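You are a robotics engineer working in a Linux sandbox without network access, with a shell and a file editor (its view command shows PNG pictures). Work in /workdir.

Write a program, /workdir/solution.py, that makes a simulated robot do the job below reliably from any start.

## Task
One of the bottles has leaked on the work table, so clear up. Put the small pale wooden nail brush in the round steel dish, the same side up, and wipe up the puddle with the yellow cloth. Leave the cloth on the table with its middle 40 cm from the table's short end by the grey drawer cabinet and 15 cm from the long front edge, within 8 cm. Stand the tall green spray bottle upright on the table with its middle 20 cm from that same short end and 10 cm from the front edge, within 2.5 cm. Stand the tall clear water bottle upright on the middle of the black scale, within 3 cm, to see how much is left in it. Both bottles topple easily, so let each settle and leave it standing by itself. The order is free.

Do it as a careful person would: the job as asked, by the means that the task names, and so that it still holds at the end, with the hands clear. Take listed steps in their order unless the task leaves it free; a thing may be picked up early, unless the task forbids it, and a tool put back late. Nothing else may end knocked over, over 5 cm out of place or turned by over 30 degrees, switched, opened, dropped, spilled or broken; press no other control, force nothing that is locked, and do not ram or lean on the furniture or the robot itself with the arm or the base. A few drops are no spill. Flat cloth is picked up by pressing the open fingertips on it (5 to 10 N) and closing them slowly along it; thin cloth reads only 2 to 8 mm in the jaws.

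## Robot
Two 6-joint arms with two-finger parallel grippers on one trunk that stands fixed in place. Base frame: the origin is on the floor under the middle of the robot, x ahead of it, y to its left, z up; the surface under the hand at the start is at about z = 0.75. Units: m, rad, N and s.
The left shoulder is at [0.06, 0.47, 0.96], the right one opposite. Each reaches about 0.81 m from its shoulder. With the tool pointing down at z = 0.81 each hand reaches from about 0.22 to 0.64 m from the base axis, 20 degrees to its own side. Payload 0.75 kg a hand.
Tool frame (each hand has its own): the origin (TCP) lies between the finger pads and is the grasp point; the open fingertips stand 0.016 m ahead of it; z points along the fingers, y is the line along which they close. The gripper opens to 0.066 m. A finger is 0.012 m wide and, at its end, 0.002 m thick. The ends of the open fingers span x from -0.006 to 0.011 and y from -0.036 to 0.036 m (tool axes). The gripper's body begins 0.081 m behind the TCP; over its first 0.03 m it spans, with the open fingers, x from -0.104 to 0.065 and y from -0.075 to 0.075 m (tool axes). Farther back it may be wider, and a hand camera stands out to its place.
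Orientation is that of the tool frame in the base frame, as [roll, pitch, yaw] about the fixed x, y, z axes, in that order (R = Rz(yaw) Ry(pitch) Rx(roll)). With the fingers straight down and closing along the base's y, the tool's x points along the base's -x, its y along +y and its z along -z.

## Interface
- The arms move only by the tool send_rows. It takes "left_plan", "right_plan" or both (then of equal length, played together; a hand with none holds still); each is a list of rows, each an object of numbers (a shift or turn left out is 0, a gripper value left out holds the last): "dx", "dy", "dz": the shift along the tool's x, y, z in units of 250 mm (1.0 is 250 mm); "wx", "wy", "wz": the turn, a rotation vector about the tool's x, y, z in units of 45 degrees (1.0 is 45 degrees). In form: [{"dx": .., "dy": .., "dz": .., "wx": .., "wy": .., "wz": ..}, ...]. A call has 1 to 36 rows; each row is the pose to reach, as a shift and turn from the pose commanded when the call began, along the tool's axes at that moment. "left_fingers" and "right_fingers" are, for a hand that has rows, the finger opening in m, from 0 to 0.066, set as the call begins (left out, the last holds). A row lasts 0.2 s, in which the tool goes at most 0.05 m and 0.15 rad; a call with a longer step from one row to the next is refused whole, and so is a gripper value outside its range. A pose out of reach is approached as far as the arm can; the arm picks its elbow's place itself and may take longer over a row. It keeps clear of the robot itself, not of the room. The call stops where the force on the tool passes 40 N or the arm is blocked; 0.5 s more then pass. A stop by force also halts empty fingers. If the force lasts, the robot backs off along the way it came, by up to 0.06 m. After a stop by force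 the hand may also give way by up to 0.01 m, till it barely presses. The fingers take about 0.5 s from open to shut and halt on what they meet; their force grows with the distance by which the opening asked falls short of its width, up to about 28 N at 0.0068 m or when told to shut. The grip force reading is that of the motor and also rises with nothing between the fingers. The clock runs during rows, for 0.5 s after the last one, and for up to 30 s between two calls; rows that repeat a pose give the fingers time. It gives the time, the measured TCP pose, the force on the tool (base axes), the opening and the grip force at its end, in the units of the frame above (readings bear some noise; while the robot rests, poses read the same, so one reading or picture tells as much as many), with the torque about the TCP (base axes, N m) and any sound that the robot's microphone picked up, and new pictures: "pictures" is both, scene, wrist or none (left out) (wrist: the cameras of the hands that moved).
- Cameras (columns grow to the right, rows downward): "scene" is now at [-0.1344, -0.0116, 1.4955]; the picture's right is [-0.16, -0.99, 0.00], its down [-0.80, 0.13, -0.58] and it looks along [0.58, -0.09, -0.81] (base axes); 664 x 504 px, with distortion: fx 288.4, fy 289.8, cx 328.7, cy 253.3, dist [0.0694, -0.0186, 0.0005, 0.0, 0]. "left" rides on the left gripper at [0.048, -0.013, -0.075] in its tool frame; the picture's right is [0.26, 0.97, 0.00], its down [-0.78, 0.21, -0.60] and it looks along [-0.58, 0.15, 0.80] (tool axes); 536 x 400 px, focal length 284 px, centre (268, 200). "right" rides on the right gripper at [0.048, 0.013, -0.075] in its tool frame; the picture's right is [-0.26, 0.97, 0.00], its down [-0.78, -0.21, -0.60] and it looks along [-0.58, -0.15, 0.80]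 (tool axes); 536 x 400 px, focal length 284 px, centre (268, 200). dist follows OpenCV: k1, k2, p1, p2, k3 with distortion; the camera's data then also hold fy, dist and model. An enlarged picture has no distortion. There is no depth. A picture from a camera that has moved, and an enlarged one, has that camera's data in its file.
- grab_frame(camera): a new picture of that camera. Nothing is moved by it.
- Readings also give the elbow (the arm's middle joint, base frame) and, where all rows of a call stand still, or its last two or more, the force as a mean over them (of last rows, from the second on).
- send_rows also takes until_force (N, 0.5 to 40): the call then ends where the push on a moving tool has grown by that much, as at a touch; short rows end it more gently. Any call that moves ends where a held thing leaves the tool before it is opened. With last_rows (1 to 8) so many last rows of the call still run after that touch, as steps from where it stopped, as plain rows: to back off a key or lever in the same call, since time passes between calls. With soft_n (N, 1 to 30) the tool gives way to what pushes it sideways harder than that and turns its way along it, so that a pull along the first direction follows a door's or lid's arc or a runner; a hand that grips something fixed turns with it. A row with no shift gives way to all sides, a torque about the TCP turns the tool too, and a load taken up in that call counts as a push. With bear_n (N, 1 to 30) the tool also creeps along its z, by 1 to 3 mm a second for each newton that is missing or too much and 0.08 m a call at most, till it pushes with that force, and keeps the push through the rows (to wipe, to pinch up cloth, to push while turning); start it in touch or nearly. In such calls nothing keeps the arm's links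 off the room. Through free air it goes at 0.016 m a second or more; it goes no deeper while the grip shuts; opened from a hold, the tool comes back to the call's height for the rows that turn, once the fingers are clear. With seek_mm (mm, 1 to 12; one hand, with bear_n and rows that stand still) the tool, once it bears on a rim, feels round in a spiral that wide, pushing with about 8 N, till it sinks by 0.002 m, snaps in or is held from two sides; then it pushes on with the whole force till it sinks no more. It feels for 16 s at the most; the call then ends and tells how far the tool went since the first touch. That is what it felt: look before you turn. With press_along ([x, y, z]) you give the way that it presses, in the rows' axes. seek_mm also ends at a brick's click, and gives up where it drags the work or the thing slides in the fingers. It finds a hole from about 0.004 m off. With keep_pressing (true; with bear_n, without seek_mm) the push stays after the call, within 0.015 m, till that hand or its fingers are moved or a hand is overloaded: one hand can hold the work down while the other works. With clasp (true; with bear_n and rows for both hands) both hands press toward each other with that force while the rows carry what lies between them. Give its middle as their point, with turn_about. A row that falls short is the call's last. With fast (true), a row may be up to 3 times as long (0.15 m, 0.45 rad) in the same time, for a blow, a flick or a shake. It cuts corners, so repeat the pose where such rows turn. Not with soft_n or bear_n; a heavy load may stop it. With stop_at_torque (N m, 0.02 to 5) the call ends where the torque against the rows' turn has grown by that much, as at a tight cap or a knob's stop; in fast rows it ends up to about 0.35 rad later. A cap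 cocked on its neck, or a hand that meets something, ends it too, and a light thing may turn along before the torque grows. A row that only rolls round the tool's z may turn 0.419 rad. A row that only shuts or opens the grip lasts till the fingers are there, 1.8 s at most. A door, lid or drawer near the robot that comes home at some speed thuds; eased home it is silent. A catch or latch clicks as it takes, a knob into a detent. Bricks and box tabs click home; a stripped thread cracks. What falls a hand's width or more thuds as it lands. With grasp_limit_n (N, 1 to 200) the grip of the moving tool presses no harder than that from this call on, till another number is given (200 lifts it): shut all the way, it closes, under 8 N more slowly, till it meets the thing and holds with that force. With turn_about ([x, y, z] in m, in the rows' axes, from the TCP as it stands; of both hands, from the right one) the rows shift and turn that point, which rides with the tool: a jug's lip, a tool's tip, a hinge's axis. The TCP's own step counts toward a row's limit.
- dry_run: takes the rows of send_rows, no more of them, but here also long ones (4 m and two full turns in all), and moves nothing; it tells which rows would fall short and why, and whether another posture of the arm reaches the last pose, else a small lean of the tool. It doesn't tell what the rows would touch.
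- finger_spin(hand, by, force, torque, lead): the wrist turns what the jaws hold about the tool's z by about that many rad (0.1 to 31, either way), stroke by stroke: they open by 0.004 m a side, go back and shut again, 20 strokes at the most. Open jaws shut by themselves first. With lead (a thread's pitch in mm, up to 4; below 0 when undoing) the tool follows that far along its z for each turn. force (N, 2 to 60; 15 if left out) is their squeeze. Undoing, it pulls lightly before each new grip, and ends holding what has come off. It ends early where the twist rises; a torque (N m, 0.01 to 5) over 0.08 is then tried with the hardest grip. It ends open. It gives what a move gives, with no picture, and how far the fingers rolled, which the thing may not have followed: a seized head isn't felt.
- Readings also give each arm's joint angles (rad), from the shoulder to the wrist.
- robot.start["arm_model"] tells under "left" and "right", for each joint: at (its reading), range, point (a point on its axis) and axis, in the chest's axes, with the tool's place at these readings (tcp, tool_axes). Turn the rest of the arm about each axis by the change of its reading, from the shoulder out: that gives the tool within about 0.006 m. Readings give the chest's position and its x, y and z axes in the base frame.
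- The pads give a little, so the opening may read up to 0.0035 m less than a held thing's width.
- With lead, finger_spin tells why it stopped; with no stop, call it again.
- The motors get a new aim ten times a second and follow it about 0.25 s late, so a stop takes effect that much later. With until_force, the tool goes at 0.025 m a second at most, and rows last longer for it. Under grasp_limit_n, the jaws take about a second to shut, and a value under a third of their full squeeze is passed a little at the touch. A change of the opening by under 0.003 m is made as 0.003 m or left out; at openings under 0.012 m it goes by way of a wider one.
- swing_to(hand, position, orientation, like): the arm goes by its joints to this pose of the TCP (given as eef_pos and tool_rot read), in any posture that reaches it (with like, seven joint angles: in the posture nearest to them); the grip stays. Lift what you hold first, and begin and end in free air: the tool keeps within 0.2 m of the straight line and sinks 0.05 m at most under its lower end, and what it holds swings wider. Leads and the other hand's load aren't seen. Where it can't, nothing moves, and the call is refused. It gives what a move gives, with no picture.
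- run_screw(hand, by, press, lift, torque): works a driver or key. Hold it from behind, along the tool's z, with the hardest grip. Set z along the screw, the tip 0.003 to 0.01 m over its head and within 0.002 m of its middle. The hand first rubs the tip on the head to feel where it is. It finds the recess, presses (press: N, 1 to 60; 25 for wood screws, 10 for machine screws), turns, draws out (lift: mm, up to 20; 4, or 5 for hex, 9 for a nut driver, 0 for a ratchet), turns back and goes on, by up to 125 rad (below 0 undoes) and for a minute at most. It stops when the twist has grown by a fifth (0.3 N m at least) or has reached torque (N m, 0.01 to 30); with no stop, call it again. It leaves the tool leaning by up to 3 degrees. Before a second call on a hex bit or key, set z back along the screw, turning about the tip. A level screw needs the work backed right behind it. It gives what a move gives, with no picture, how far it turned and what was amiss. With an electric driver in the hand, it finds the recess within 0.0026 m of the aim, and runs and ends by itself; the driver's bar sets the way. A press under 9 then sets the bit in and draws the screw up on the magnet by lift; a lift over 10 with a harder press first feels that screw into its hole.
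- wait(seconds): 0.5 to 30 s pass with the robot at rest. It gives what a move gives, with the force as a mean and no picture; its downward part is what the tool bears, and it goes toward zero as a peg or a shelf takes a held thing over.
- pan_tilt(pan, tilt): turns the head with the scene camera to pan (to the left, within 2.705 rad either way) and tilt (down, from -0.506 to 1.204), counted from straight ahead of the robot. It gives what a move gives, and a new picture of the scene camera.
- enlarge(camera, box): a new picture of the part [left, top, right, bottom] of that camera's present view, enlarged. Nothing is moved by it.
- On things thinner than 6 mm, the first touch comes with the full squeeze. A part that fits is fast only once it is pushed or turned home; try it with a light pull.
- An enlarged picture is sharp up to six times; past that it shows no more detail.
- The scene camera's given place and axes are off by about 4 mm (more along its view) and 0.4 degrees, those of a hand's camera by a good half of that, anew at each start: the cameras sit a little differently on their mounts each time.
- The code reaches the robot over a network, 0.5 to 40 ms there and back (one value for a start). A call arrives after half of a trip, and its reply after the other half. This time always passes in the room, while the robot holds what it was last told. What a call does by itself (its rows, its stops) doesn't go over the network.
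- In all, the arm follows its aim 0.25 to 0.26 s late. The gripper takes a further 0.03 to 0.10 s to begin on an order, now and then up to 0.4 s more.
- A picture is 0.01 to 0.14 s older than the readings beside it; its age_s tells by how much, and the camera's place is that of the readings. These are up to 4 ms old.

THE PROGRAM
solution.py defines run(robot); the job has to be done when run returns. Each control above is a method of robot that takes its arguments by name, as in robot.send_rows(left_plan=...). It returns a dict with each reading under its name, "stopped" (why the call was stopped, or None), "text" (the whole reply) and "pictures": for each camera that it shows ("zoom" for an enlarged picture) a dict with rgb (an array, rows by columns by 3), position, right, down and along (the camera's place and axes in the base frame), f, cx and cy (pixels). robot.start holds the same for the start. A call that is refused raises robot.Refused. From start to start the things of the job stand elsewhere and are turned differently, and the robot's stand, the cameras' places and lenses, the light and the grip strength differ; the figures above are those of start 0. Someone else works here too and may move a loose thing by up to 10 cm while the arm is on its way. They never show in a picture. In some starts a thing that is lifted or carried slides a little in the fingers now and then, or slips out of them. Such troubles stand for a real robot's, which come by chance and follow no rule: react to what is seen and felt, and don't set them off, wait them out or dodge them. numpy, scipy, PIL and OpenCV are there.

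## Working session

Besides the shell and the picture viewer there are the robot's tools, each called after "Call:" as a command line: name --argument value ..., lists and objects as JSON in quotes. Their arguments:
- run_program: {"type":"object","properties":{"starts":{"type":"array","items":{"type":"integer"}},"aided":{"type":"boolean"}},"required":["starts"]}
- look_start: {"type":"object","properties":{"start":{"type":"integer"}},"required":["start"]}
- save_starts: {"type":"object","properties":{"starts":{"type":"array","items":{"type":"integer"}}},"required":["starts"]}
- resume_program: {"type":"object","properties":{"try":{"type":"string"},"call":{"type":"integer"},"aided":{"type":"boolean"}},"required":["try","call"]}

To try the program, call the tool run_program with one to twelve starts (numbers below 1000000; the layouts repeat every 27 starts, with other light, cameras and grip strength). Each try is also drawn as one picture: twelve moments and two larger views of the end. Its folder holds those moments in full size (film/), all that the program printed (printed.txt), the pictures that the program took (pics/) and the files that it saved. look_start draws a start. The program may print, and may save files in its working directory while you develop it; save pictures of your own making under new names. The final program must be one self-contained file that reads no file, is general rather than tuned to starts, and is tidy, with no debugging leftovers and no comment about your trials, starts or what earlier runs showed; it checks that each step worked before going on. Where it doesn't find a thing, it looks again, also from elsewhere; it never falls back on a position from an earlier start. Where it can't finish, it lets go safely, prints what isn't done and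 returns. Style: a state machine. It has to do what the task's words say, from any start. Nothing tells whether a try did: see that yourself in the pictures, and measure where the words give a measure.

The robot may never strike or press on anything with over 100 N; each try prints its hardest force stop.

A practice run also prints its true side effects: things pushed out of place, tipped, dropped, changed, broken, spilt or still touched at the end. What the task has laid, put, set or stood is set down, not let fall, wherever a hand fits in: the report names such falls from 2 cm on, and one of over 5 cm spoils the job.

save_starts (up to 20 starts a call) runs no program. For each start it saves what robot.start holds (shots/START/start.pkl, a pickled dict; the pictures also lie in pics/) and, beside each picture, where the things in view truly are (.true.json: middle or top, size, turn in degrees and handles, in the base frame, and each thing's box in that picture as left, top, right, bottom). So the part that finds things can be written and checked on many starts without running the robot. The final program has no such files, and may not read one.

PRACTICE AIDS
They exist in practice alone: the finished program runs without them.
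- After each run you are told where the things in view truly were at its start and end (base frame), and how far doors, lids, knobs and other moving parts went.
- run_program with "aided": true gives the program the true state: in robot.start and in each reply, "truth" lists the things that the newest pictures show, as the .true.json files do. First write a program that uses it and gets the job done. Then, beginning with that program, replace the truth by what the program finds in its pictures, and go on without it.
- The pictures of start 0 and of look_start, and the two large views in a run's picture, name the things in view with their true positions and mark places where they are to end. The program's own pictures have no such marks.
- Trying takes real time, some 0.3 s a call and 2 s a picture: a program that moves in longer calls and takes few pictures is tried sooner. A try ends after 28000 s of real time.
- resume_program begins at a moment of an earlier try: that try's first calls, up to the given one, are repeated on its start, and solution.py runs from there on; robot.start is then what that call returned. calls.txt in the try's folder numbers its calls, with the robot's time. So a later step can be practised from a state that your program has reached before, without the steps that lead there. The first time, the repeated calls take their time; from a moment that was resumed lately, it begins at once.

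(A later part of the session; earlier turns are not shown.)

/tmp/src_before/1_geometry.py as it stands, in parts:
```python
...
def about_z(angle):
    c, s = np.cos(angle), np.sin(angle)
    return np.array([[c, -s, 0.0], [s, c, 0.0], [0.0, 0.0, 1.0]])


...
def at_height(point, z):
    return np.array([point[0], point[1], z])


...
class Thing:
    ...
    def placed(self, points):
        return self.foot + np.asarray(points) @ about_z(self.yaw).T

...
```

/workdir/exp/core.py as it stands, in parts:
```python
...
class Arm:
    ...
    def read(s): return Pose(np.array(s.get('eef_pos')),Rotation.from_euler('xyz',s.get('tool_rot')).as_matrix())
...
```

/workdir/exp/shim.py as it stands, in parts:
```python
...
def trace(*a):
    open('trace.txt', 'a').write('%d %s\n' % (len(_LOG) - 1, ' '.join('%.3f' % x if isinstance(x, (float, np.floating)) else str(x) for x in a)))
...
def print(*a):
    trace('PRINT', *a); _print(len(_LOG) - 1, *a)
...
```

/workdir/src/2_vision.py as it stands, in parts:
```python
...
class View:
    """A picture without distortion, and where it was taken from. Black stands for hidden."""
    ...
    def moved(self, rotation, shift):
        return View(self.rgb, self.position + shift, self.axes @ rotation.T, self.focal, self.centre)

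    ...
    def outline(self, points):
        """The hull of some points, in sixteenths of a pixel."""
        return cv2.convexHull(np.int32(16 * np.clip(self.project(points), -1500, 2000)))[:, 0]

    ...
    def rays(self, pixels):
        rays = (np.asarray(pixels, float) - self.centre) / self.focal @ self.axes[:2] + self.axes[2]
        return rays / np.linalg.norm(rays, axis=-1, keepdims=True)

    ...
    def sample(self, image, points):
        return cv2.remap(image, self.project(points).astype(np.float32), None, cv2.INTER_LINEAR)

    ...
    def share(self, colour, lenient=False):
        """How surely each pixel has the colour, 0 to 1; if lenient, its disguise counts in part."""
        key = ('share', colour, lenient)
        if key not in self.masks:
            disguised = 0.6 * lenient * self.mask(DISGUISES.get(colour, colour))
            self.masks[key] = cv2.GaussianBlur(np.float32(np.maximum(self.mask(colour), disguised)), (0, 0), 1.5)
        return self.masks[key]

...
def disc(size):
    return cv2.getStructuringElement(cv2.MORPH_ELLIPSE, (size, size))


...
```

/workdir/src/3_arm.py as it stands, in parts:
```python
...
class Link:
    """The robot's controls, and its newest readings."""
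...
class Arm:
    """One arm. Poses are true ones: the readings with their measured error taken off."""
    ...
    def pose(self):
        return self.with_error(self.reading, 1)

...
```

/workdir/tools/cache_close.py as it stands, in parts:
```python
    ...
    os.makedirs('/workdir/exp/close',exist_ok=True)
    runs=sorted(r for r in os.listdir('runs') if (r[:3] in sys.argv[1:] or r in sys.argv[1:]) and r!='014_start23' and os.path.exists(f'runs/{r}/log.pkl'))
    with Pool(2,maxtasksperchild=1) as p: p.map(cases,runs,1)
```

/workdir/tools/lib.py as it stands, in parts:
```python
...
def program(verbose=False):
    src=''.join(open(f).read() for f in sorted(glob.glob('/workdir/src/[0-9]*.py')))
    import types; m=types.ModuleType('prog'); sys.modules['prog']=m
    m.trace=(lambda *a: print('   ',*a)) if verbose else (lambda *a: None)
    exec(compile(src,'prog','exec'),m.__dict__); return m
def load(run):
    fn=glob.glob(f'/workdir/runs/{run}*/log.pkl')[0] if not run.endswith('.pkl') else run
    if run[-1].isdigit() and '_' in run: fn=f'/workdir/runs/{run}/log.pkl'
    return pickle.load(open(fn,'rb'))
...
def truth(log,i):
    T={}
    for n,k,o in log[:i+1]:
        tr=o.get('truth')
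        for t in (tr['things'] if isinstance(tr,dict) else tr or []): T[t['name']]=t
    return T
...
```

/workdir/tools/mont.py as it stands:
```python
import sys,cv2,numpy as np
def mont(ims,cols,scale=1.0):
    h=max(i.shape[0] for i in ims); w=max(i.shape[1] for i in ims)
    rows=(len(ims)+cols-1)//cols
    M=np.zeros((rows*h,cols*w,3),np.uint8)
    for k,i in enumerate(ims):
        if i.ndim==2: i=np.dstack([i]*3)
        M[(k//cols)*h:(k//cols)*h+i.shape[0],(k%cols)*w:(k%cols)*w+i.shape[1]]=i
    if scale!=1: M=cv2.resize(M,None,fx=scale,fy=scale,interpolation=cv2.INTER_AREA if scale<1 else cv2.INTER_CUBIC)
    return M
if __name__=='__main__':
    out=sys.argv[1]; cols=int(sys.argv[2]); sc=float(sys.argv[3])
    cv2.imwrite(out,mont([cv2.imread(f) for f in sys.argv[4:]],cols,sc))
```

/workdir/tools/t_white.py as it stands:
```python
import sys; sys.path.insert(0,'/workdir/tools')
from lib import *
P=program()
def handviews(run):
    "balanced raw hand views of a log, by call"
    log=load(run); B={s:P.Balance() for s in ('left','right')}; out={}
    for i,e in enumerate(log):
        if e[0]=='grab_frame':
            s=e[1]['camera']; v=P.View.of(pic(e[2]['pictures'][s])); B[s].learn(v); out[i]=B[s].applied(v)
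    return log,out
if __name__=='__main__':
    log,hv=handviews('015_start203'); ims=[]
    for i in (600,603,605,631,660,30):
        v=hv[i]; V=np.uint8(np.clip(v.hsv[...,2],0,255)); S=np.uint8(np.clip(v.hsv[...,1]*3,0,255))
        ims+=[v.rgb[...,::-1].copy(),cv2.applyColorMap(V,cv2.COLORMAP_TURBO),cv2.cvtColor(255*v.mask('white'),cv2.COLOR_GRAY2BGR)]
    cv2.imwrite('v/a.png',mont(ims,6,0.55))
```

```bash
cd /workdir && cat tools/replan.py tools/tr.sh tools/sub.py; cat runs/023_start558/printed.txt; grep -v -E "^\S+ \S+ (rows|send)" runs/023_start558/trace.txt | grep -E "state|move|things|slid" | cut -c1-260 | head -90
```

```text
import sys,re,time; sys.path.insert(0,'/workdir/tools')
from lib import *
P=program(); np.set_printoptions(precision=3,suppress=True,linewidth=200)
def job_at(run,h):
    log=load(run)
    class R: Refused=Exception; start=log[0][2]
    J=P.Job(R); J.chart=head(P,log,h); J.find_things(J.chart)
    for l in open(f'/workdir/runs/{run}/trace.txt'):
        w=l.replace('[',' ').replace(']',' ').split()
        if int(w[0])>h+3: break
        if w[1]=='look': e=np.array(w[4:10],float); J.arms[w[2]].error=np.array([np.radians(e[:3]),e[3:]/1e3])
        if w[1]=='table': J.table=eval(l.split(' ',2)[2],dict(Table=P.Table,array=np.array))
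    return J
if __name__=='__main__':
    J=job_at('022_start555',188); print({s:a.error for s,a in J.arms.items()})
    k=P.SPRAY; th=J.things[k]; goal=J.goal_of(k); print(th.foot,goal)
    spots=P.free_spots(J.chart,J.table,J.wet); im=J.chart.rgb.copy()
    for s,c in spots:
        if P.apart(s,th.foot)>0.3: continue
        f=P.plan_move(J.arms.values(),th,s,J.others(k)); g=f and P.plan_move(J.arms.values(),f.goal,goal,J.others(k))
        cv2.circle(im,tuple(J.chart.project(s).astype(int)),5,(0,255,0) if g else (255,255,0) if f else (0,0,255),-1)
        if f and s[1]>-0.06: print(s,c,f.arm.side,'yaw %.2f'%f.goal.yaw,bool(g))
    save('a',im[100:,200:1500])
#!/bin/bash
# run from to [exclude pattern]
awk -v a=$2 -v b=$3 '$1>=a && $1<=b' /workdir/runs/$1/trace.txt | grep -Ev "${4:-marks|find|things|edge}" | cut -c1-${5:-170}
def sub(f,a,b,n=1):
    s=open(f).read(); assert s.count(a)==n,(f,a,s.count(a)); open(f,'w').write(s.replace(a,b))
def between(f,a,b,new):
    "replace from a (inclusive) up to b (exclusive)"
    s=open(f).read(); assert s.count(a)==1,(a,s.count(a)); i=s.index(a); j=s.index(b,i+1) if b else len(s); open(f,'w').write(s[:i]+new+s[j:])
G,V,A,PL,J=['/workdir/src/'+x for x in ('1_geometry.py','2_vision.py','3_arm.py','4_plan.py','5_job.py')]
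160 carry: the brush has slid in the fingers
298 Not done: the brush is not in its place.
0 state survey
9 things {'scale': (array([ 0.3556, -0.2923,  0.75  ]), -0.19224717164969443), 'water bottle': (array([ 0.3888, -0.1325,  0.75  ]), 0.0), 'spray bottle': (array([0.405 , 0.1124, 0.75  ]), 0.3612707395487092), 'dish': (array([0.504, 0.388, 0.75 ]), 0.0), 'brush
9 state choose
9 state approach
9 move water bottle right [ 0.3888 -0.1325  0.955 ] 0.524 0.000 [ 0.3716 -0.2924  0.973 ] 0.524 2 0.008
21 state grasp
25 state carry
31 slide 0.000 0.984
36 slide 0.000 0.974
41 slide 0.000 0.977
46 slide 0.000 0.965
51 slide 0.000 0.963
56 slide 0.000 0.950
61 slide 0.000 0.959
61 state set_down
68 state survey
72 things {'scale': (array([ 0.3555, -0.292 ,  0.75  ]), 179.84338265906007), 'spray bottle': (array([0.405 , 0.1122, 0.75  ]), 0.938408383126818), 'dish': (array([0.504, 0.388, 0.75 ]), 0.0), 'brush': (array([0.3985, 0.2105, 0.75  ]), 20.448748417441607), 'wa
72 state choose
72 state approach
72 move spray bottle left [0.414  0.1124 0.957 ] 0.016 0.300 [0.3955 0.019  0.957 ] -0.584 2 0.533
84 state grasp
88 state carry
94 slide 0.000 0.984
99 slide 0.000 0.949
104 slide 0.000 0.944
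109 slide 0.000 0.962
114 slide 0.000 0.938
114 state set_down
121 state survey
125 things {'scale': (array([ 0.3556, -0.2922,  0.75  ]), -0.05122175448404351), 'dish': (array([0.504, 0.388, 0.75 ]), 0.0), 'brush': (array([0.3986, 0.2103, 0.75  ]), 19.218270091562502), 'water bottle': (array([ 0.372 , -0.2946,  0.768 ]), 0.0), 'spray bott
125 state choose
125 state approach
125 move brush left [0.3986 0.2103 0.775 ] 0.335 0.000 [0.504 0.388 0.789] -1.165 2 0.419
136 state grasp
140 state carry
145 slide 0.000 0.874
150 slide 0.000 0.899
155 slide 0.000 0.854
160 slide 28.000 0.801
160 PRINT carry: the brush has slid in the fingers
160 state recover
171 state survey
175 things {'scale': (array([ 0.3555, -0.2922,  0.75  ]), 179.82941532020084), 'dish': (array([0.504, 0.388, 0.75 ]), 0.0), 'water bottle': (array([ 0.372 , -0.2946,  0.768 ]), 0.0), 'spray bottle': (array([0.3888, 0.0219, 0.75  ]), 329.5889126930386), 'brush'
175 state choose
175 state approach
175 move spray bottle left [0.3966 0.0173 0.957 ] -0.531 0.300 [0.3319 0.2683 0.957 ] -0.531 2 0.420
185 state grasp
189 state carry
195 slide 4.000 0.934
200 slide 4.000 0.932
205 slide 4.000 0.930
210 slide 4.000 0.917
215 slide 4.000 0.920
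220 slide 4.000 0.921
225 slide 4.000 0.921
230 slide 4.000 0.923
235 slide 4.000 0.931
240 slide 4.000 0.898
240 state set_down
247 state survey
251 things {'scale': (array([ 0.3556, -0.2922,  0.75  ]), -0.20941449247169014), 'dish': (array([0.506, 0.388, 0.75 ]), 0.0), 'water bottle': (array([ 0.3719, -0.2945,  0.768 ]), 0.0), 'brush': (array([0.4657, 0.2791, 0.75  ]), -17.13615349784433), 'spray bott
251 state choose
251 state pinch
251 move cloth left [0.598 0.174 0.768] -1.003 0.450 [0.2908 0.0702 0.768 ] 0.000 2 0.000
267 state wipe
275 state inspect
279 state lay_down
288 state survey
292 things {'scale': (array([ 0.3555, -0.2923,  0.75  ]), -0.08201126630607022), 'dish': (array([0.506, 0.388, 0.75 ]), 0.0), 'water bottle': (array([ 0.372 , -0.2947,  0.768 ]), 0.0), 'brush': (array([0.4653, 0.2792, 0.75  ]), -15.342496023238459), 'spray bot
292 state choose
292 state survey
295 things {'scale': (array([ 0.3555, -0.2921,  0.75  ]), 179.8647541638752), 'dish': (array([0.506, 0.388, 0.75 ]), 0.0), 'water bottle': (array([ 0.3721, -0.2946,  0.768 ]), 0.0), 'brush': (array([0.4661, 0.2784, 0.75  ]), -14.629708854911563), 'spray bottle
295 state choose
295 state survey
298 things {'scale': (array([ 0.3556, -0.2922,  0.75  ]), -0.2233067735803285), 'dish': (array([0.506, 0.388, 0.75 ]), 0.0), 'water bottle': (array([ 0.3721, -0.2947,  0.768 ]), 0.0), 'brush': (array([0.4657, 0.2795, 0.75  ]), 163.43361904160315), 'spray bottl
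298 state choose
298 state finish
```

```bash
cd /workdir && cat tools/pics.py tools/lib.py; tools/tr.sh 023_start558 136 175 "marks|find|things|edge|gains"; python tools/pics.py 023_start558 left 3 0.9 136 172
```

```text
import sys; sys.path.insert(0,'/workdir/tools')
from lib import *
# run cams cols scale [from to | i,j,k]
log=load(sys.argv[1])
sel=range(int(sys.argv[5]),int(sys.argv[6])+1) if len(sys.argv)>6 else [int(x) for x in sys.argv[5].split(',')] if len(sys.argv)>5 else range(1,9999)
ims=[]
for i,e in enumerate(log):
    if i not in sel: continue
    for c,p in e[2].get('pictures',{}).items():
        if c in sys.argv[2].split(','):
            im=pic(p)['rgb'][...,::-1].copy(); cv2.putText(im,str(i),(5,25),0,0.9,(255,255,0),2); ims.append(im)
cv2.imwrite('/workdir/v/a.png',mont(ims,int(sys.argv[3]),float(sys.argv[4])))
import sys,glob,pickle,numpy as np,cv2
sys.path.insert(0,'/workdir/tools')
from mont import mont
def program(verbose=False):
    src=''.join(open(f).read() for f in sorted(glob.glob('/workdir/src/[0-9]*.py')))
    import types; m=types.ModuleType('prog'); sys.modules['prog']=m
    m.trace=(lambda *a: print('   ',*a)) if verbose else (lambda *a: None)
    exec(compile(src,'prog','exec'),m.__dict__); return m
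def load(run):
    fn=glob.glob(f'/workdir/runs/{run}*/log.pkl')[0] if not run.endswith('.pkl') else run
    if run[-1].isdigit() and '_' in run: fn=f'/workdir/runs/{run}/log.pkl'
    return pickle.load(open(fn,'rb'))
def pic(p):
    if 'rgb' not in p: p['rgb']=cv2.imdecode(p['jpg'],1)
    return p
def head(P,log,i):
    "joined head view ending at call i"
    assert all(log[j][0]=='enlarge' for j in (i-2,i-1,i)), [log[j][0] for j in (i-2,i-1,i)]
    B=P.Balance(); B.learn(P.View.of(pic(next(e for e in log if e[0]=='pan_tilt')[2]['pictures']['scene'])))
    return B.applied(P.View.joined([P.View.of(pic(log[j][2]['pictures']['zoom'])) for j in (i-2,i-1,i)]))
def heads(log):
    out=[];n=0
    for i,e in enumerate(log):
        n=n+1 if e[0]=='enlarge' else 0
        if n and n%3==0: out.append(i)
    return out
def truth(log,i):
    T={}
    for n,k,o in log[:i+1]:
        tr=o.get('truth')
        for t in (tr['things'] if isinstance(tr,dict) else tr or []): T[t['name']]=t
    return T
def save(name,rgb): cv2.imwrite(f'/workdir/v/{name}.png',np.ascontiguousarray(rgb[...,::-1]))
136 at left [0.3961 0.2091 0.7736] [-0.3946 -0.5226 -1.4244] 0.056
136 state grasp
137 look left False [ 0.7188 -1.8048 -2.072 ] [ 4.5612  1.2405 -1.4244]
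137 last 0.843 [-0.4156  1.1826  0.    ] 1.369 1
138 at left [0.3953 0.2093 0.7743] [-0.8015  0.1965  0.7   ] 0.036
139 at left [0.3953 0.2094 0.7744] [0.0003 0.1008 0.1   ] 0.036
140 look left False [ 0.7188 -1.8048 -2.072 ] [ 4.5612  1.2405 -1.4244]
140 state carry
141 TRUTH soot brush [0.4   0.211 0.781] -161.000 0 [0.764, 0.798]
141 at left [0.3987 0.2108 0.7881] [ 0.1149  0.4949 -0.9244] 0.036
142 look left False [ 0.7188 -1.8048 -2.072 ] [ 4.5612  1.2405 -1.4244]
145 uncovered 0
145 slide 0.000 0.874
146 TRUTH soot brush [0.416 0.235 0.783] -174.000 0 [0.766, 0.8]
146 at left [0.4139 0.2362 0.7904] [0.2657 0.5178 1.3756] 0.036
147 look left False [ 0.7188 -1.8048 -2.072 ] [ 4.5612  1.2405 -1.4244]
150 uncovered 0
150 slide 0.000 0.899
151 TRUTH soot brush [0.429 0.258 0.781] 174.000 0 [0.764, 0.799]
151 at left [0.4271 0.2602 0.7887] [-1.6107 -0.8743 -0.3244] 0.036
152 look left False [ 0.7188 -1.8048 -2.072 ] [ 4.5612  1.2405 -1.4244]
155 uncovered 0
155 slide 0.000 0.854
156 TRUTH soot brush [0.446 0.282 0.824] 162.000 1 [0.806, 0.841]
156 at left [0.4444 0.2861 0.8308] [ 0.7013 -0.3215 -0.2244] 0.036
157 look left False [ 0.7188 -1.8048 -2.072 ] [ 4.5612  1.2405 -1.4244]
160 uncovered 0
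160 slide 28.000 0.801
160 PRINT carry: the brush has slid in the fingers
160 state recover
161 TRUTH soot brush [0.454 0.279 0.822] 162.000 3 [0.803, 0.842]
161 at left [0.4525 0.283  0.8293] [ 8.1014 -3.0922 -1.5   ] 0.036
162 TRUTH soot brush [0.455 0.279 0.809] 162.000 3 [0.79, 0.829]
162 at left [0.4535 0.2826 0.8161] [  1.0001  -0.3992 -13.2   ] 0.036
163 TRUTH soot brush [0.455 0.279 0.796] 162.000 3 [0.776, 0.815]
163 at left [0.4536 0.283  0.8023] [  0.0005   0.3029 -13.8   ] 0.036
164 TRUTH soot brush [0.455 0.279 0.782] 162.000 3 [0.762, 0.801]
164 at left [0.4532 0.2827 0.7886] [ -0.3006  -0.2033 -13.7   ] 0.036
165 TRUTH soot brush [0.455 0.279 0.769] 162.000 2 [0.75, 0.788]
165 at left [0.4538 0.283  0.7758] [  0.5008   0.2043 -12.8   ] 0.036
166 at left [0.4542 0.2826 0.7736] [ 0.4997 -0.4016 -2.2   ] 0.035
167 at left [0.4542 0.2826 0.7735] [ 0.   0.  -0.1] 0.035
168 at left [0.4532 0.2828 0.7714] [-1.0003  0.2983 -2.1   ] 0.044
169 at left [0.452  0.2824 0.7707] [-1.2018 -0.4095 -0.7   ] 0.055
170 at left [0.4535 0.2841 0.8167] [3.2328 0.4118 1.0535] 0.055
171 at left [0.4177 0.2945 1.0533] [-3.9444 -1.7142  3.2756] 0.055
171 state survey
172 at left [0.3287 0.4426 1.1265] [-1.3334  2.5525  6.4756] 0.055
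175 state choose
175 state approach
175 move spray bottle left [0.3966 0.0173 0.957 ] -0.531 0.300 [0.3319 0.2683 0.957 ] -0.531 2 0.420
```

View /workdir/v/a.png

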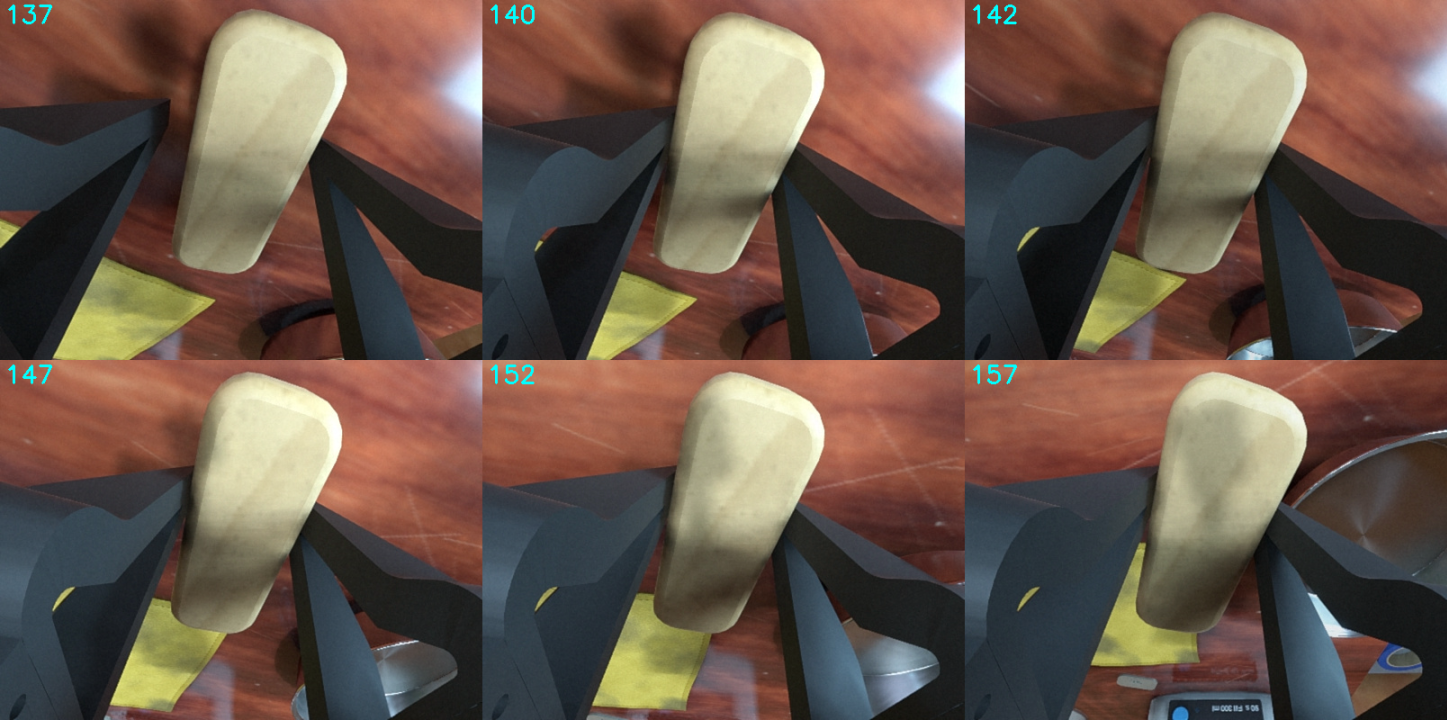

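```bash
cd /workdir && cat tools/t_slide.py; cat tools/slides.py; python tools/slides.py 023 | cut -c1-250
```

```text
import sys,os,re; sys.path.insert(0,'/workdir/tools')
from t_white import *
np.set_printoptions(precision=1,suppress=True,linewidth=200)
KN={'spray':(P.SPRAY,'surface cleaner'),'water':(P.WATER,'water bottle'),'brush':(P.BRUSH,'soot brush')}
def cases(run):
    log,hv=handviews(run); lines=[l.replace('[',' ').replace(']',' ').split() for l in open(f'runs/{run}/trace.txt')]
    class R: Refused=Exception; start=log[0][2]
    link=P.Link(R); out=[]
    for l in lines:
        i=int(l[0])
        if l[1]=='move': cur=l[2]
        if l[1]=='at': z=float(l[5])
        if l[1]=='look': err=np.array(l[4:10],float); side=l[2]; li=i
        if l[1:3]==['state','carry']:
            for j in range(li,0,-1):
                if side+'_eef_pos' in log[j][2]: link.readings.update(log[j][2]); break
            arm=P.Arm(link,side); arm.error=np.array([np.radians(err[:3]),err[3:]/1e3]); raw=hv[li]; read,pose=arm.reading,arm.pose
            rot=pose.R@read.R.T; first=raw.moved(rot,pose.p+rot@(raw.position-read.p)-raw.position)
            k,n=KN[cur]; T=truth(log,li)[n]; yaw=np.radians(T['yaw']) if k.symmetry else 0.
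            th=P.Thing(k,P.at_height(pose.p-P.about_z(yaw)@k.grip,T['foot_top_z'][0]),yaw); ref=T['centre'][2]-z
        if l[1]=='slide':
            true=ref-(truth(log,li)[n]['centre'][2]-z); r=[]
            for P.LEN in (False,True): r.append(P.slide(first,hv[li],th)*1e3)
            out.append((run,i,cur,true*1e3,*r))
    return out
if __name__=='__main__':
    from multiprocessing import Pool
    runs=sorted(r for r in os.listdir('runs') if (r[:3] in sys.argv[1:] or r in sys.argv[1:]))
    with Pool(2,maxtasksperchild=1) as p: C=sum(p.map(cases,runs,1),[])
    R={}
    for c in C:
        R.setdefault(c[2],[]).append(c[3:])
        if max(c[3:])>5: print(c[:3],'true %.0f strict %.0f lenient %.0f'%c[3:])
    for k in R:
        x=np.array(R[k]); print(k,len(x),'strict',np.percentile(abs(x[:,1]-np.maximum(x[:,0],0)),[50,90,99,100]),'lenient',np.percentile(abs(x[:,2]-np.maximum(x[:,0],0)),[50,90,99,100]))
import sys,glob,re,numpy as np
# per stretch: z error / true slide / seen slide / tilt
nums=lambda s:[np.array(x.split(),float) for x in re.findall(r'\[([-\d. e]+)\]',s)]
for fn in sorted(f for a in sys.argv[1:] for f in glob.glob(f'/workdir/runs/{a}*/trace.txt')):
    T={};name=None;state=None;rows=[];n=0
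    for l in open(fn):
        w=l.split(); i=int(w[0])
        if w[1]=='TRUTH':
            k=' '.join(w[2:4]); tail=l.split(']')[1].split(); T[k]=(nums(l)[0],tail[1])
        if w[1]=='move': name={'water':'water bottle','brush':'soot brush','spray':'surface cleaner','cloth':None}[w[2]]; side=[x for x in w if x in('left','right')][0]; lean=l.split(']')[1].split()[1]
        if w[1]=='state':
            if w[2]=='carry': rows=[]; ref=(T[name][0]-last) if T else 0; t0=i
            if state=='carry' : print(fn.split('/')[-2][4:].replace('start',''),t0,name[:5],side[0],lean[:4],' '.join(rows),'' if w[2]=='set_down' else '-> '+w[2])
            state=w[2]
        if w[1]=='STOPPED' and state=='carry': rows.append('STOP')
        if w[1]=='at': last=nums(l)[0]; err=nums(l)[1]; n+=1
        if w[1]=='slide':
            d=(T[name][0]-last-ref)*1e3 if T else [0,0,0]
            rows.append('%s%+.0f/%.0f/%.0f/%s'%('*'*(n-1) if rows else '',err[2],-d[2],float(w[2]),T[name][1] if T else '')); n=0
552 25 water r 0.00 -0/11/12/0 -> recover
552 56 water r 0.00 -0/-1/0/0 +6/-1/0/1 +5/0/0/1 +5/-1/0/1 +6/-0/0/1 +5/0/0/1 +6/-1/0/1 
552 120 soot  l 0.15 -2/-0/0/0 +0/-0/0/0 +2/-0/0/0 +3/-1/0/0 +3/-1/-1/1 +4/-1/-1/0 
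552 178 surfa r 0.45 +0/-1/0/1 +5/-0/0/0 +0/-0/0/1 +4/-1/0/1 +0/-1/0/0 -0/-0/0/1 
552 234 surfa l 0.15 -1/1/0/2 -1/-1/0/2 +1/-0/0/1 +3/-0/0/1 +4/-1/0/1 +3/-0/0/1 +4/1/0/1 +5/1/0/1 +5/0/0/1 +4/-0/0/1 
555 27 water r 0.00 -4/-1/0/1 *-0/-1/0/1 +0/1/0/1 +2/0/0/0 +2/1/0/0 +3/0/0/0 +2/1/0/0 
555 91 water r 0.00 -2/1/2/1 +1/3/2/1 
555 129 soot  l 0.15 +0/-1/1/1 +1/-1/1/1 -1/-2/-1/1 -1/-2/-2/0 +0/-2/-3/1 +1/-2/-2/1 +0/-2/-3/1 -1/-2/-3/0 -1/-2/-3/1 +0/-2/-3/1 +0/-2/-2/0 
555 212 surfa r 0.55 -2/-0/0/1 *-3/5/4/0 -4/3/4/1 +8/5/4/1 +5/5/9/1 -> recover
555 266 surfa r 0.55 -2/12/14/0 -> recover
555 297 surfa r 0.45 +0/-1/0/1 STOP -> recover
555 328 surfa r 0.55 STOP -> recover
555 357 surfa r 0.45 -0/-0/0/1 *-0/-1/0/1 +0/-1/0/1 +1/-1/-1/1 +3/-2/-1/1 
555 410 surfa l 0.45 -0/0/0/0 -1/-0/0/1 +2/0/0/1 +3/1/0/1 +3/0/0/1 +4/1/1/1 +5/1/1/0 +6/1/1/1 +5/-0/1/0 +5/0/1/1 +6/0/1/1 +6/1/1/1 
556 25 water r 0.00 -0/-1/0/1 +2/-1/0/1 +3/-1/0/0 +2/-1/0/0 +3/-1/0/0 +3/-2/0/0 +4/-1/0/0 
556 88 soot  l 0.00 -2/0/0/1 -0/0/0/1 +1/-0/-1/0 +2/-1/-1/1 +2/-1/0/1 +3/-1/0/1 +3/-1/0/1 
556 151 surfa r 0.15 -0/0/0/0 +0/-0/0/0 -0/-0/-1/1 -0/-1/0/0 -1/0/0/0 -2/1/0/0 
556 212 surfa l 0.55 -4/0/0/1 +1/-2/0/0 +1/-2/0/0 +2/-2/0/0 +3/-1/0/0 +4/-1/0/1 +4/0/0/1 +4/-2/0/0 +5/-2/0/1 +6/-1/0/1 +6/-2/0/1 
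557 26 water r 0.00 +0/-0/0/0 +3/-2/0/0 +1/-1/1/0 +3/0/1/1 +4/1/1/1 +3/-0/1/1 +4/1/2/1 
557 90 soot  l 0.00 -0/-1/0/0 -3/-1/0/1 -3/-1/0/1 -3/-0/0/1 -3/-0/0/1 -0/-0/-1/0 -4/-0/0/1 -4/-2/-1/1 *+0/-1/-1/0 -3/-1/-1/1 -4/-1/-1/1 
557 173 surfa l 0.30 -2/-0/0/1 -0/-1/0/1 +1/-0/0/1 +2/-1/0/0 +3/-1/0/0 +4/-1/0/0 +5/-0/0/0 +5/-0/0/1 +6/-1/0/1 +5/-0/0/1 
558 25 water r 0.00 -1/-2/0/0 +2/-2/0/0 +2/-0/0/0 +3/-1/0/1 +3/-1/0/1 +4/-1/0/1 +5/-2/0/1 
558 88 surfa l 0.30 -0/-1/0/1 +2/-2/0/1 -0/-1/0/1 +1/-0/0/1 -0/-1/0/1 
558 140 soot  l 0.00 -1/-0/0/0 +1/-0/0/0 -0/0/0/0 -0/-1/28/1 -> recover
558 189 surfa l 0.30 +1/4/4/0 +2/4/4/0 +3/3/4/0 +3/4/4/0 +5/4/4/0 +6/4/4/0 +6/5/4/1 +6/5/4/1 +7/5/4/1 +7/4/4/1 
559 28 water r 0.00 -1/-2/0/1 +6/-1/0/1 +5/-1/0/2 +6/-1/0/2 +6/-1/0/1 +7/-2/0/2 +7/-2/0/2 
559 90 soot  l 0.00 -0/0/0/0 -3/-1/0/2 -4/-1/0/1 +0/-1/0/1 -3/-1/0/1 -4/-1/-1/1 *-1/-1/0/1 -3/-2/0/1 -4/-2/0/1 
559 163 surfa l 0.00 -4/-0/0/1 +2/-1/0/1 +3/0/0/1 +5/0/0/1 +5/-2/0/1 +6/-0/0/1 +6/0/0/2 +6/-1/0/2 +6/-1/0/2 +7/-0/0/2 +7/3/4/1 +7/3/4/1 
560 24 water r 0.00 +1/0/1/1 +2/-0/1/1 +2/0/1/1 +3/0/1/1 +3/0/1/0 +4/1/2/1 +4/0/2/1 
560 88 soot  l 0.00 +0/-0/0/0 -3/-0/0/1 -3/-0/0/1 -2/-0/0/1 -2/1/0/1 -3/1/0/0 -4/-0/0/1 *-4/-0/0/0 +0/-0/0/0 +0/-0/0/0 -0/1/0/0 -1/0/-1/0 -1/1/0/0 -0/0/0/0 
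560 189 surfa l 0.30 +0/0/0/0 *+0/-1/0/1 +1/-1/0/1 +4/-0/0/1 +5/1/0/1 +5/0/0/1 +5/-1/0/1 +6/-0/0/1 +7/0/0/1 +8/-0/0/2 +7/-1/0/2 
561 26 water r 0.00 +1/-1/0/1 -1/-3/0/1 -0/3/0/1 +1/1/0/1 +1/1/0/0 +2/1/0/1 +1/-0/0/1 
561 90 soot  l 0.00 -2/-2/0/1 -0/-1/-4/1 +1/-0/-4/0 +2/-0/-4/0 +1/-0/-4/0 -1/-0/-4/0 +1/0/-4/1 +4/-0/-4/1 -2/1/-4/1 -1/1/-4/1 -1/1/-4/1 +0/1/-4/1 -0/2/-4/1 
561 180 surfa r 0.15 -1/-0/0/0 *+0/-0/0/0 +0/-0/-1/1 +1/0/-1/0 +6/1/0/2 +1/0/0/1 
561 240 surfa l 0.55 -4/-0/0/1 +1/0/0/0 +2/1/0/0 +3/1/0/0 +3/0/0/1 +3/-1/0/0 +3/-0/0/0 +6/0/0/1 +5/-0/0/1 +6/-1/0/1 +6/-1/0/1 
```

```bash
cd /workdir && cat tools/t_white.py | head -30; cat > tools/cache_slide.py <<'E'
import sys,os,re; sys.path.insert(0,'/workdir/tools')
from t_white import *
KN={'spray':(P.SPRAY,'surface cleaner'),'water':(P.WATER,'water bottle'),'brush':(P.BRUSH,'soot brush')}
enc=lambda v:(cv2.imencode('.png',v.rgb)[1],v.position,v.axes,v.focal,v.centre)
def cases(run):
    fn=f'/workdir/cache/slide_{run}.pkl'
    if os.path.exists(fn): return
    log,hv=handviews(run); lines=[l.replace('[',' ').replace(']',' ').split() for l in open(f'runs/{run}/trace.txt')]
    class R: Refused=Exception; start=log[0][2]
    link=P.Link(R); out=[]
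    for l in lines:
        i=int(l[0])
        if l[1]=='move': cur=l[2]
        if l[1]=='at': z=float(l[5])
        if l[1]=='look': err=np.array(l[4:10],float); side=l[2]; li=i
        if l[1:3]==['state','carry']:
            for j in range(li,0,-1):
                if side+'_eef_pos' in log[j][2]: link.readings.update(log[j][2]); break
            arm=P.Arm(link,side); arm.error=np.array([np.radians(err[:3]),err[3:]/1e3]); raw=hv[li]; read,pose=arm.reading,arm.pose
            rot=pose.R@read.R.T; first=raw.moved(rot,pose.p+rot@(raw.position-read.p)-raw.position)
            k,n=KN[cur]; T=truth(log,li)[n]; yaw=np.radians(T['yaw']) if k.symmetry else 0.
            foot=P.at_height(pose.p-P.about_z(yaw)@k.grip,T['foot_top_z'][0]); ref=T['centre'][2]-z
            out.append((run,li,cur,foot,yaw,enc(first),[]))
        if l[1]=='slide':
            true=ref-(truth(log,li)[n]['centre'][2]-z)
            out[-1][-1].append((li,true*1e3,enc(hv[li])))
    pickle.dump(out,open(fn,'wb'))
if __name__=='__main__':
    from multiprocessing import Pool
    os.makedirs('cache',exist_ok=True)
    runs=sorted(r for r in os.listdir('runs') if (r[:3] in sys.argv[1:] or r in sys.argv[1:]) and os.path.exists(f'runs/{r}/log.pkl'))
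    with Pool(2,maxtasksperchild=1) as p: p.map(cases,runs,1)
E
df -h /workdir | tail -1; ls runs | cut -c1-3 | sort | uniq -c | tail -12; time python tools/cache_slide.py 019 020 021 022 023; du -sh cache
```

```text
import sys; sys.path.insert(0,'/workdir/tools')
from lib import *
P=program()
def handviews(run):
    "balanced raw hand views of a log, by call"
    log=load(run); B={s:P.Balance() for s in ('left','right')}; out={}
    for i,e in enumerate(log):
        if e[0]=='grab_frame':
            s=e[1]['camera']; v=P.View.of(pic(e[2]['pictures'][s])); B[s].learn(v); out[i]=B[s].applied(v)
    return log,out
if __name__=='__main__':
    log,hv=handviews('015_start203'); ims=[]
    for i in (600,603,605,631,660,30):
        v=hv[i]; V=np.uint8(np.clip(v.hsv[...,2],0,255)); S=np.uint8(np.clip(v.hsv[...,1]*3,0,255))
        ims+=[v.rgb[...,::-1].copy(),cv2.applyColorMap(V,cv2.COLORMAP_TURBO),cv2.cvtColor(255*v.mask('white'),cv2.COLOR_GRAY2BGR)]
    cv2.imwrite('v/a.png',mont(ims,6,0.55))
/dev/vda        252G  9.4G   72G  12% /
      1 009
      1 010
     12 011
      1 012
      1 013
      4 014
      8 015
      8 019
      8 020
      7 021
      8 022
      8 023
402M	cache
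real	0m22.882s
user	0m31.939s
sys	0m10.190s
```

```bash
cd /workdir && cat > tools/t_slide2.py <<'E'
import sys,os,glob; sys.path.insert(0,'/workdir/tools')
from lib import *
from itertools import product
P=program(); np.set_printoptions(precision=2,suppress=True,linewidth=220)
K={'spray':P.SPRAY,'water':P.WATER,'brush':P.BRUSH}
dec=lambda e:P.View(cv2.imdecode(e[0],1),*e[1:])
drops=np.arange(-0.004, 0.036, 0.001)
def curves(first,later,thing):
    shared, either = np.zeros((2, 2, len(drops)))
    for (colour, points), lenient in product(thing.kind.parts, (0, 1)):
        part = thing.placed(points)
        around = cv2.fillConvexPoly(np.zeros_like(first.shown), first.outline(part), 1, cv2.LINE_8, 4)
        around = cv2.dilate(around, P.disc(31)) & first.telling(colour, lenient)
        rows, columns = 3 * np.argwhere(around[::3, ::3]).T
        if len(rows):
            distance = np.linalg.norm(part.mean(axis=0) - first.position)
            moved = first.position + distance * first.rays(np.c_[columns, rows]) - drops[:, None, None] * P.UP
            was, now = first.share(colour, lenient)[rows, columns], first.sample(later.share(colour, lenient), moved)
            telling = first.sample(later.telling(colour, lenient), moved)
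            shared[lenient] += (telling * np.minimum(was, now)).sum(axis=1)
            either[lenient] += (telling * np.maximum(was, now)).sum(axis=1)
    return shared/np.maximum(either,1)
if __name__=='__main__':
    for run,li,cur,foot,yaw,first,laters in pickle.load(open('cache/slide_023_start558.pkl','rb')):
        if cur!='brush': continue
        first=dec(first); th=P.Thing(K[cur],foot,yaw); ims=[]
        for i,true,l in laters:
            l=dec(l); print(i,true); print(curves(first,l,th)[:,::2])
        for v in (first,l):
            ims+=[v.rgb[...,::-1].copy()]+[cv2.cvtColor(np.uint8(255*m),cv2.COLOR_GRAY2BGR) for m in (v.share('pale'),v.share('pale',True),v.telling('pale',True))]
        cv2.imwrite('v/a.png',mont(ims,4,0.7))
E
python tools/t_slide2.py
```

```text
142 -0.29999999999996696
[[0.66 0.69 0.7  0.69 0.67 0.66 0.65 0.65 0.64 0.63 0.63 0.63 0.62 0.62 0.62 0.62 0.62 0.62 0.62 0.62]
 [0.82 0.85 0.87 0.85 0.84 0.82 0.81 0.8  0.79 0.79 0.79 0.78 0.78 0.78 0.78 0.78 0.78 0.78 0.78 0.78]]
147 0.0
[[0.78 0.81 0.84 0.81 0.79 0.78 0.76 0.75 0.73 0.73 0.72 0.72 0.71 0.7  0.69 0.68 0.67 0.66 0.65 0.64]
 [0.85 0.88 0.9  0.88 0.87 0.85 0.84 0.84 0.83 0.83 0.83 0.83 0.83 0.83 0.82 0.82 0.82 0.81 0.81 0.8 ]]
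152 0.29999999999996696
[[0.7  0.73 0.77 0.77 0.76 0.76 0.76 0.76 0.75 0.75 0.74 0.74 0.74 0.74 0.75 0.75 0.75 0.75 0.75 0.74]
 [0.8  0.83 0.85 0.84 0.83 0.82 0.82 0.81 0.81 0.81 0.81 0.81 0.81 0.81 0.81 0.82 0.82 0.82 0.82 0.82]]
157 -0.5999999999999339
[[0.58 0.6  0.62 0.63 0.64 0.64 0.64 0.65 0.65 0.65 0.66 0.66 0.67 0.67 0.68 0.68 0.68 0.68 0.69 0.69]
 [0.76 0.78 0.8  0.8  0.79 0.79 0.79 0.79 0.79 0.79 0.79 0.79 0.79 0.8  0.8  0.8  0.8  0.8  0.8  0.8 ]]
```

View /workdir/v/a.png

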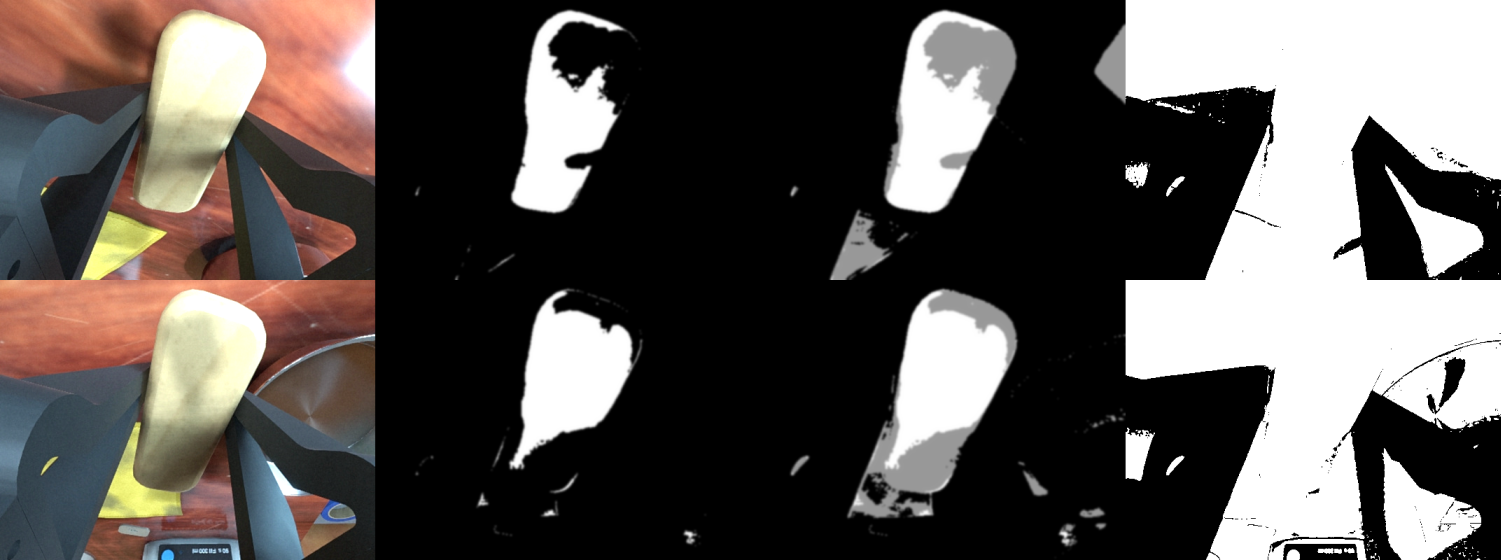

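```bash
cd /workdir && cat > tools/t_slide3.py <<'E'
import sys; sys.path.insert(0,'/workdir/tools')
from t_slide2 import *
def one(fn):
    out=[]
    for run,li,cur,foot,yaw,first,laters in pickle.load(open(fn,'rb')):
        first=dec(first); th=P.Thing(K[cur],foot,yaw)
        for i,true,l in laters: out.append((run,i,cur,true,curves(first,dec(l),th)))
    return out
if __name__=='__main__':
    from multiprocessing import Pool
    if not os.path.exists('cache/curves.pkl'):
        with Pool(2) as p: pickle.dump(sum(p.map(one,sorted(glob.glob('cache/slide_*.pkl')),1),[]),open('cache/curves.pkl','wb'))
    C=pickle.load(open('cache/curves.pkl','rb'))
    for c in C:
        if c[3]>6: print(c[:3],'%.0f'%c[3],c[4][:,4:26:3].round(2).tolist())
    for pen in (0,0.001,0.002,0.003,0.005):
        for k in K:
            e=np.array([(c[3],max(0,1e3*drops[np.argmax(c[4]-pen*1e3*abs(drops),axis=1)].min())) for c in C if c[2]==k])
            print(pen,k,len(e),np.percentile(abs(e[:,1]-np.maximum(e[:,0],0)),[50,90,99,100]),'false',((e[:,1]>6)&(e[:,0]<4)).sum(),'missed',((e[:,1]<=6)&(e[:,0]>8)).sum(),'of',(e[:,0]>8).sum())
E
time python tools/t_slide3.py
```

```text
('019_start203', 170, 'spray') 22 [[0.1, 0.12, 0.14, 0.16, 0.19, 0.21, 0.24, 0.27], [0.16, 0.16, 0.17, 0.17, 0.19, 0.21, 0.24, 0.27]]
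('019_start312', 191, 'spray') 6 [[0.67, 0.79, 0.9, 0.84, 0.79, 0.73, 0.67, 0.62], [0.67, 0.79, 0.89, 0.84, 0.79, 0.73, 0.68, 0.62]]
('019_start312', 196, 'spray') 12 [[0.58, 0.68, 0.79, 0.85, 0.79, 0.74, 0.69, 0.66], [0.58, 0.68, 0.78, 0.85, 0.8, 0.76, 0.71, 0.68]]
('020_start322', 256, 'spray') 6 [[0.79, 0.83, 0.83, 0.81, 0.8, 0.79, 0.78, 0.77], [0.78, 0.82, 0.83, 0.81, 0.8, 0.79, 0.78, 0.77]]
('020_start323', 90, 'brush') 12 [[0.88, 0.9, 0.93, 0.95, 0.97, 0.98, 0.97, 0.96], [0.82, 0.86, 0.9, 0.95, 0.95, 0.95, 0.93, 0.92]]
('020_start323', 192, 'spray') 7 [[0.78, 0.84, 0.9, 0.94, 0.93, 0.88, 0.83, 0.79], [0.78, 0.84, 0.9, 0.94, 0.92, 0.88, 0.84, 0.79]]
('020_start351', 251, 'spray') 8 [[0.81, 0.85, 0.88, 0.84, 0.81, 0.79, 0.78, 0.77], [0.81, 0.85, 0.88, 0.84, 0.81, 0.79, 0.78, 0.77]]
('020_start351', 256, 'spray') 12 [[0.74, 0.76, 0.8, 0.85, 0.86, 0.84, 0.81, 0.79], [0.74, 0.76, 0.8, 0.85, 0.86, 0.84, 0.81, 0.79]]
('021_start542', 257, 'spray') 25 [[0.08, 0.11, 0.14, 0.14, 0.17, 0.2, 0.24, 0.3], [0.09, 0.12, 0.15, 0.14, 0.17, 0.21, 0.25, 0.31]]
('021_start545', 241, 'spray') 7 [[0.77, 0.83, 0.89, 0.92, 0.91, 0.87, 0.83, 0.8], [0.77, 0.83, 0.9, 0.92, 0.91, 0.87, 0.83, 0.79]]
('022_start548', 27, 'water') 8 [[0.73, 0.82, 0.92, 0.93, 0.82, 0.77, 0.73, 0.7], [0.75, 0.84, 0.93, 0.94, 0.85, 0.8, 0.76, 0.73]]
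('022_start548', 139, 'brush') 13 [[0.76, 0.8, 0.84, 0.88, 0.91, 0.92, 0.91, 0.9], [0.76, 0.8, 0.85, 0.88, 0.91, 0.91, 0.89, 0.87]]
('022_start549', 120, 'spray') 6 [[0.69, 0.77, 0.83, 0.8, 0.75, 0.69, 0.63, 0.58], [0.71, 0.8, 0.86, 0.83, 0.78, 0.73, 0.67, 0.62]]
('022_start552', 29, 'water') 11 [[0.67, 0.76, 0.84, 0.93, 0.93, 0.87, 0.84, 0.81], [0.67, 0.77, 0.85, 0.93, 0.93, 0.88, 0.85, 0.82]]
('022_start552', 60, 'water') 13 [[0.59, 0.65, 0.72, 0.8, 0.89, 0.94, 0.89, 0.84], [0.58, 0.65, 0.72, 0.8, 0.89, 0.94, 0.89, 0.84]]
('022_start552', 91, 'water') 13 [[0.64, 0.72, 0.81, 0.9, 0.96, 0.88, 0.82, 0.78], [0.66, 0.74, 0.83, 0.9, 0.96, 0.89, 0.83, 0.79]]
('022_start555', 30, 'water') 8 [[0.73, 0.81, 0.87, 0.95, 0.89, 0.85, 0.82, 0.8], [0.73, 0.81, 0.87, 0.95, 0.89, 0.86, 0.83, 0.8]]
('023_start552', 28, 'water') 12 [[0.63, 0.71, 0.8, 0.88, 0.96, 0.91, 0.85, 0.82], [0.63, 0.72, 0.8, 0.88, 0.96, 0.91, 0.85, 0.82]]
('023_start555', 226, 'spray') 6 [[0.8, 0.87, 0.83, 0.74, 0.69, 0.65, 0.62, 0.58], [0.83, 0.9, 0.87, 0.79, 0.74, 0.71, 0.67, 0.63]]
('023_start555', 231, 'spray') 6 [[0.76, 0.82, 0.81, 0.77, 0.73, 0.68, 0.62, 0.59], [0.79, 0.86, 0.86, 0.83, 0.78, 0.73, 0.67, 0.63]]
('023_start555', 268, 'spray') 13 [[0.28, 0.34, 0.38, 0.43, 0.49, 0.55, 0.5, 0.48], [0.32, 0.38, 0.42, 0.47, 0.52, 0.58, 0.53, 0.5]]
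0 spray 535 [ 0.3  1.5  3.1 13.1] false 1 missed 0 of 5
0 water 274 [0.4  1.5  4.63 5.7 ] false 0 missed 0 of 4
0 brush 400 [ 0.    1.1   5.21 30.  ] false 4 missed 0 of 2
0.001 spray 535 [ 0.2  1.5  3.1 13.1] false 1 missed 0 of 5
0.001 water 274 [0.4  1.5  4.94 5.7 ] false 0 missed 0 of 4
0.001 brush 400 [ 0.    1.1   4.21 15.9 ] false 2 missed 0 of 2
0.002 spray 535 [ 0.2  1.5  3.1 13.1] false 1 missed 0 of 5
0.002 water 274 [0.4  1.5  4.94 5.7 ] false 0 missed 0 of 4
0.002 brush 400 [0.  1.1 3.6 5.2] false 0 missed 0 of 2
0.003 spray 535 [ 0.2  1.5  3.1 13.1] false 1 missed 0 of 5
0.003 water 274 [0.4  1.5  4.94 5.7 ] false 0 missed 0 of 4
0.003 brush 400 [0.   1.1  3.61 5.2 ] false 0 missed 0 of 2
0.005 spray 535 [ 0.2  1.5  3.1 13.1] false 0 missed 0 of 5
0.005 water 274 [0.4  1.5  4.94 5.7 ] false 0 missed 0 of 4
0.005 brush 400 [0.   1.11 3.61 5.2 ] false 0 missed 0 of 2
real	0m48.556s
user	1m28.181s
sys	0m6.129s
```

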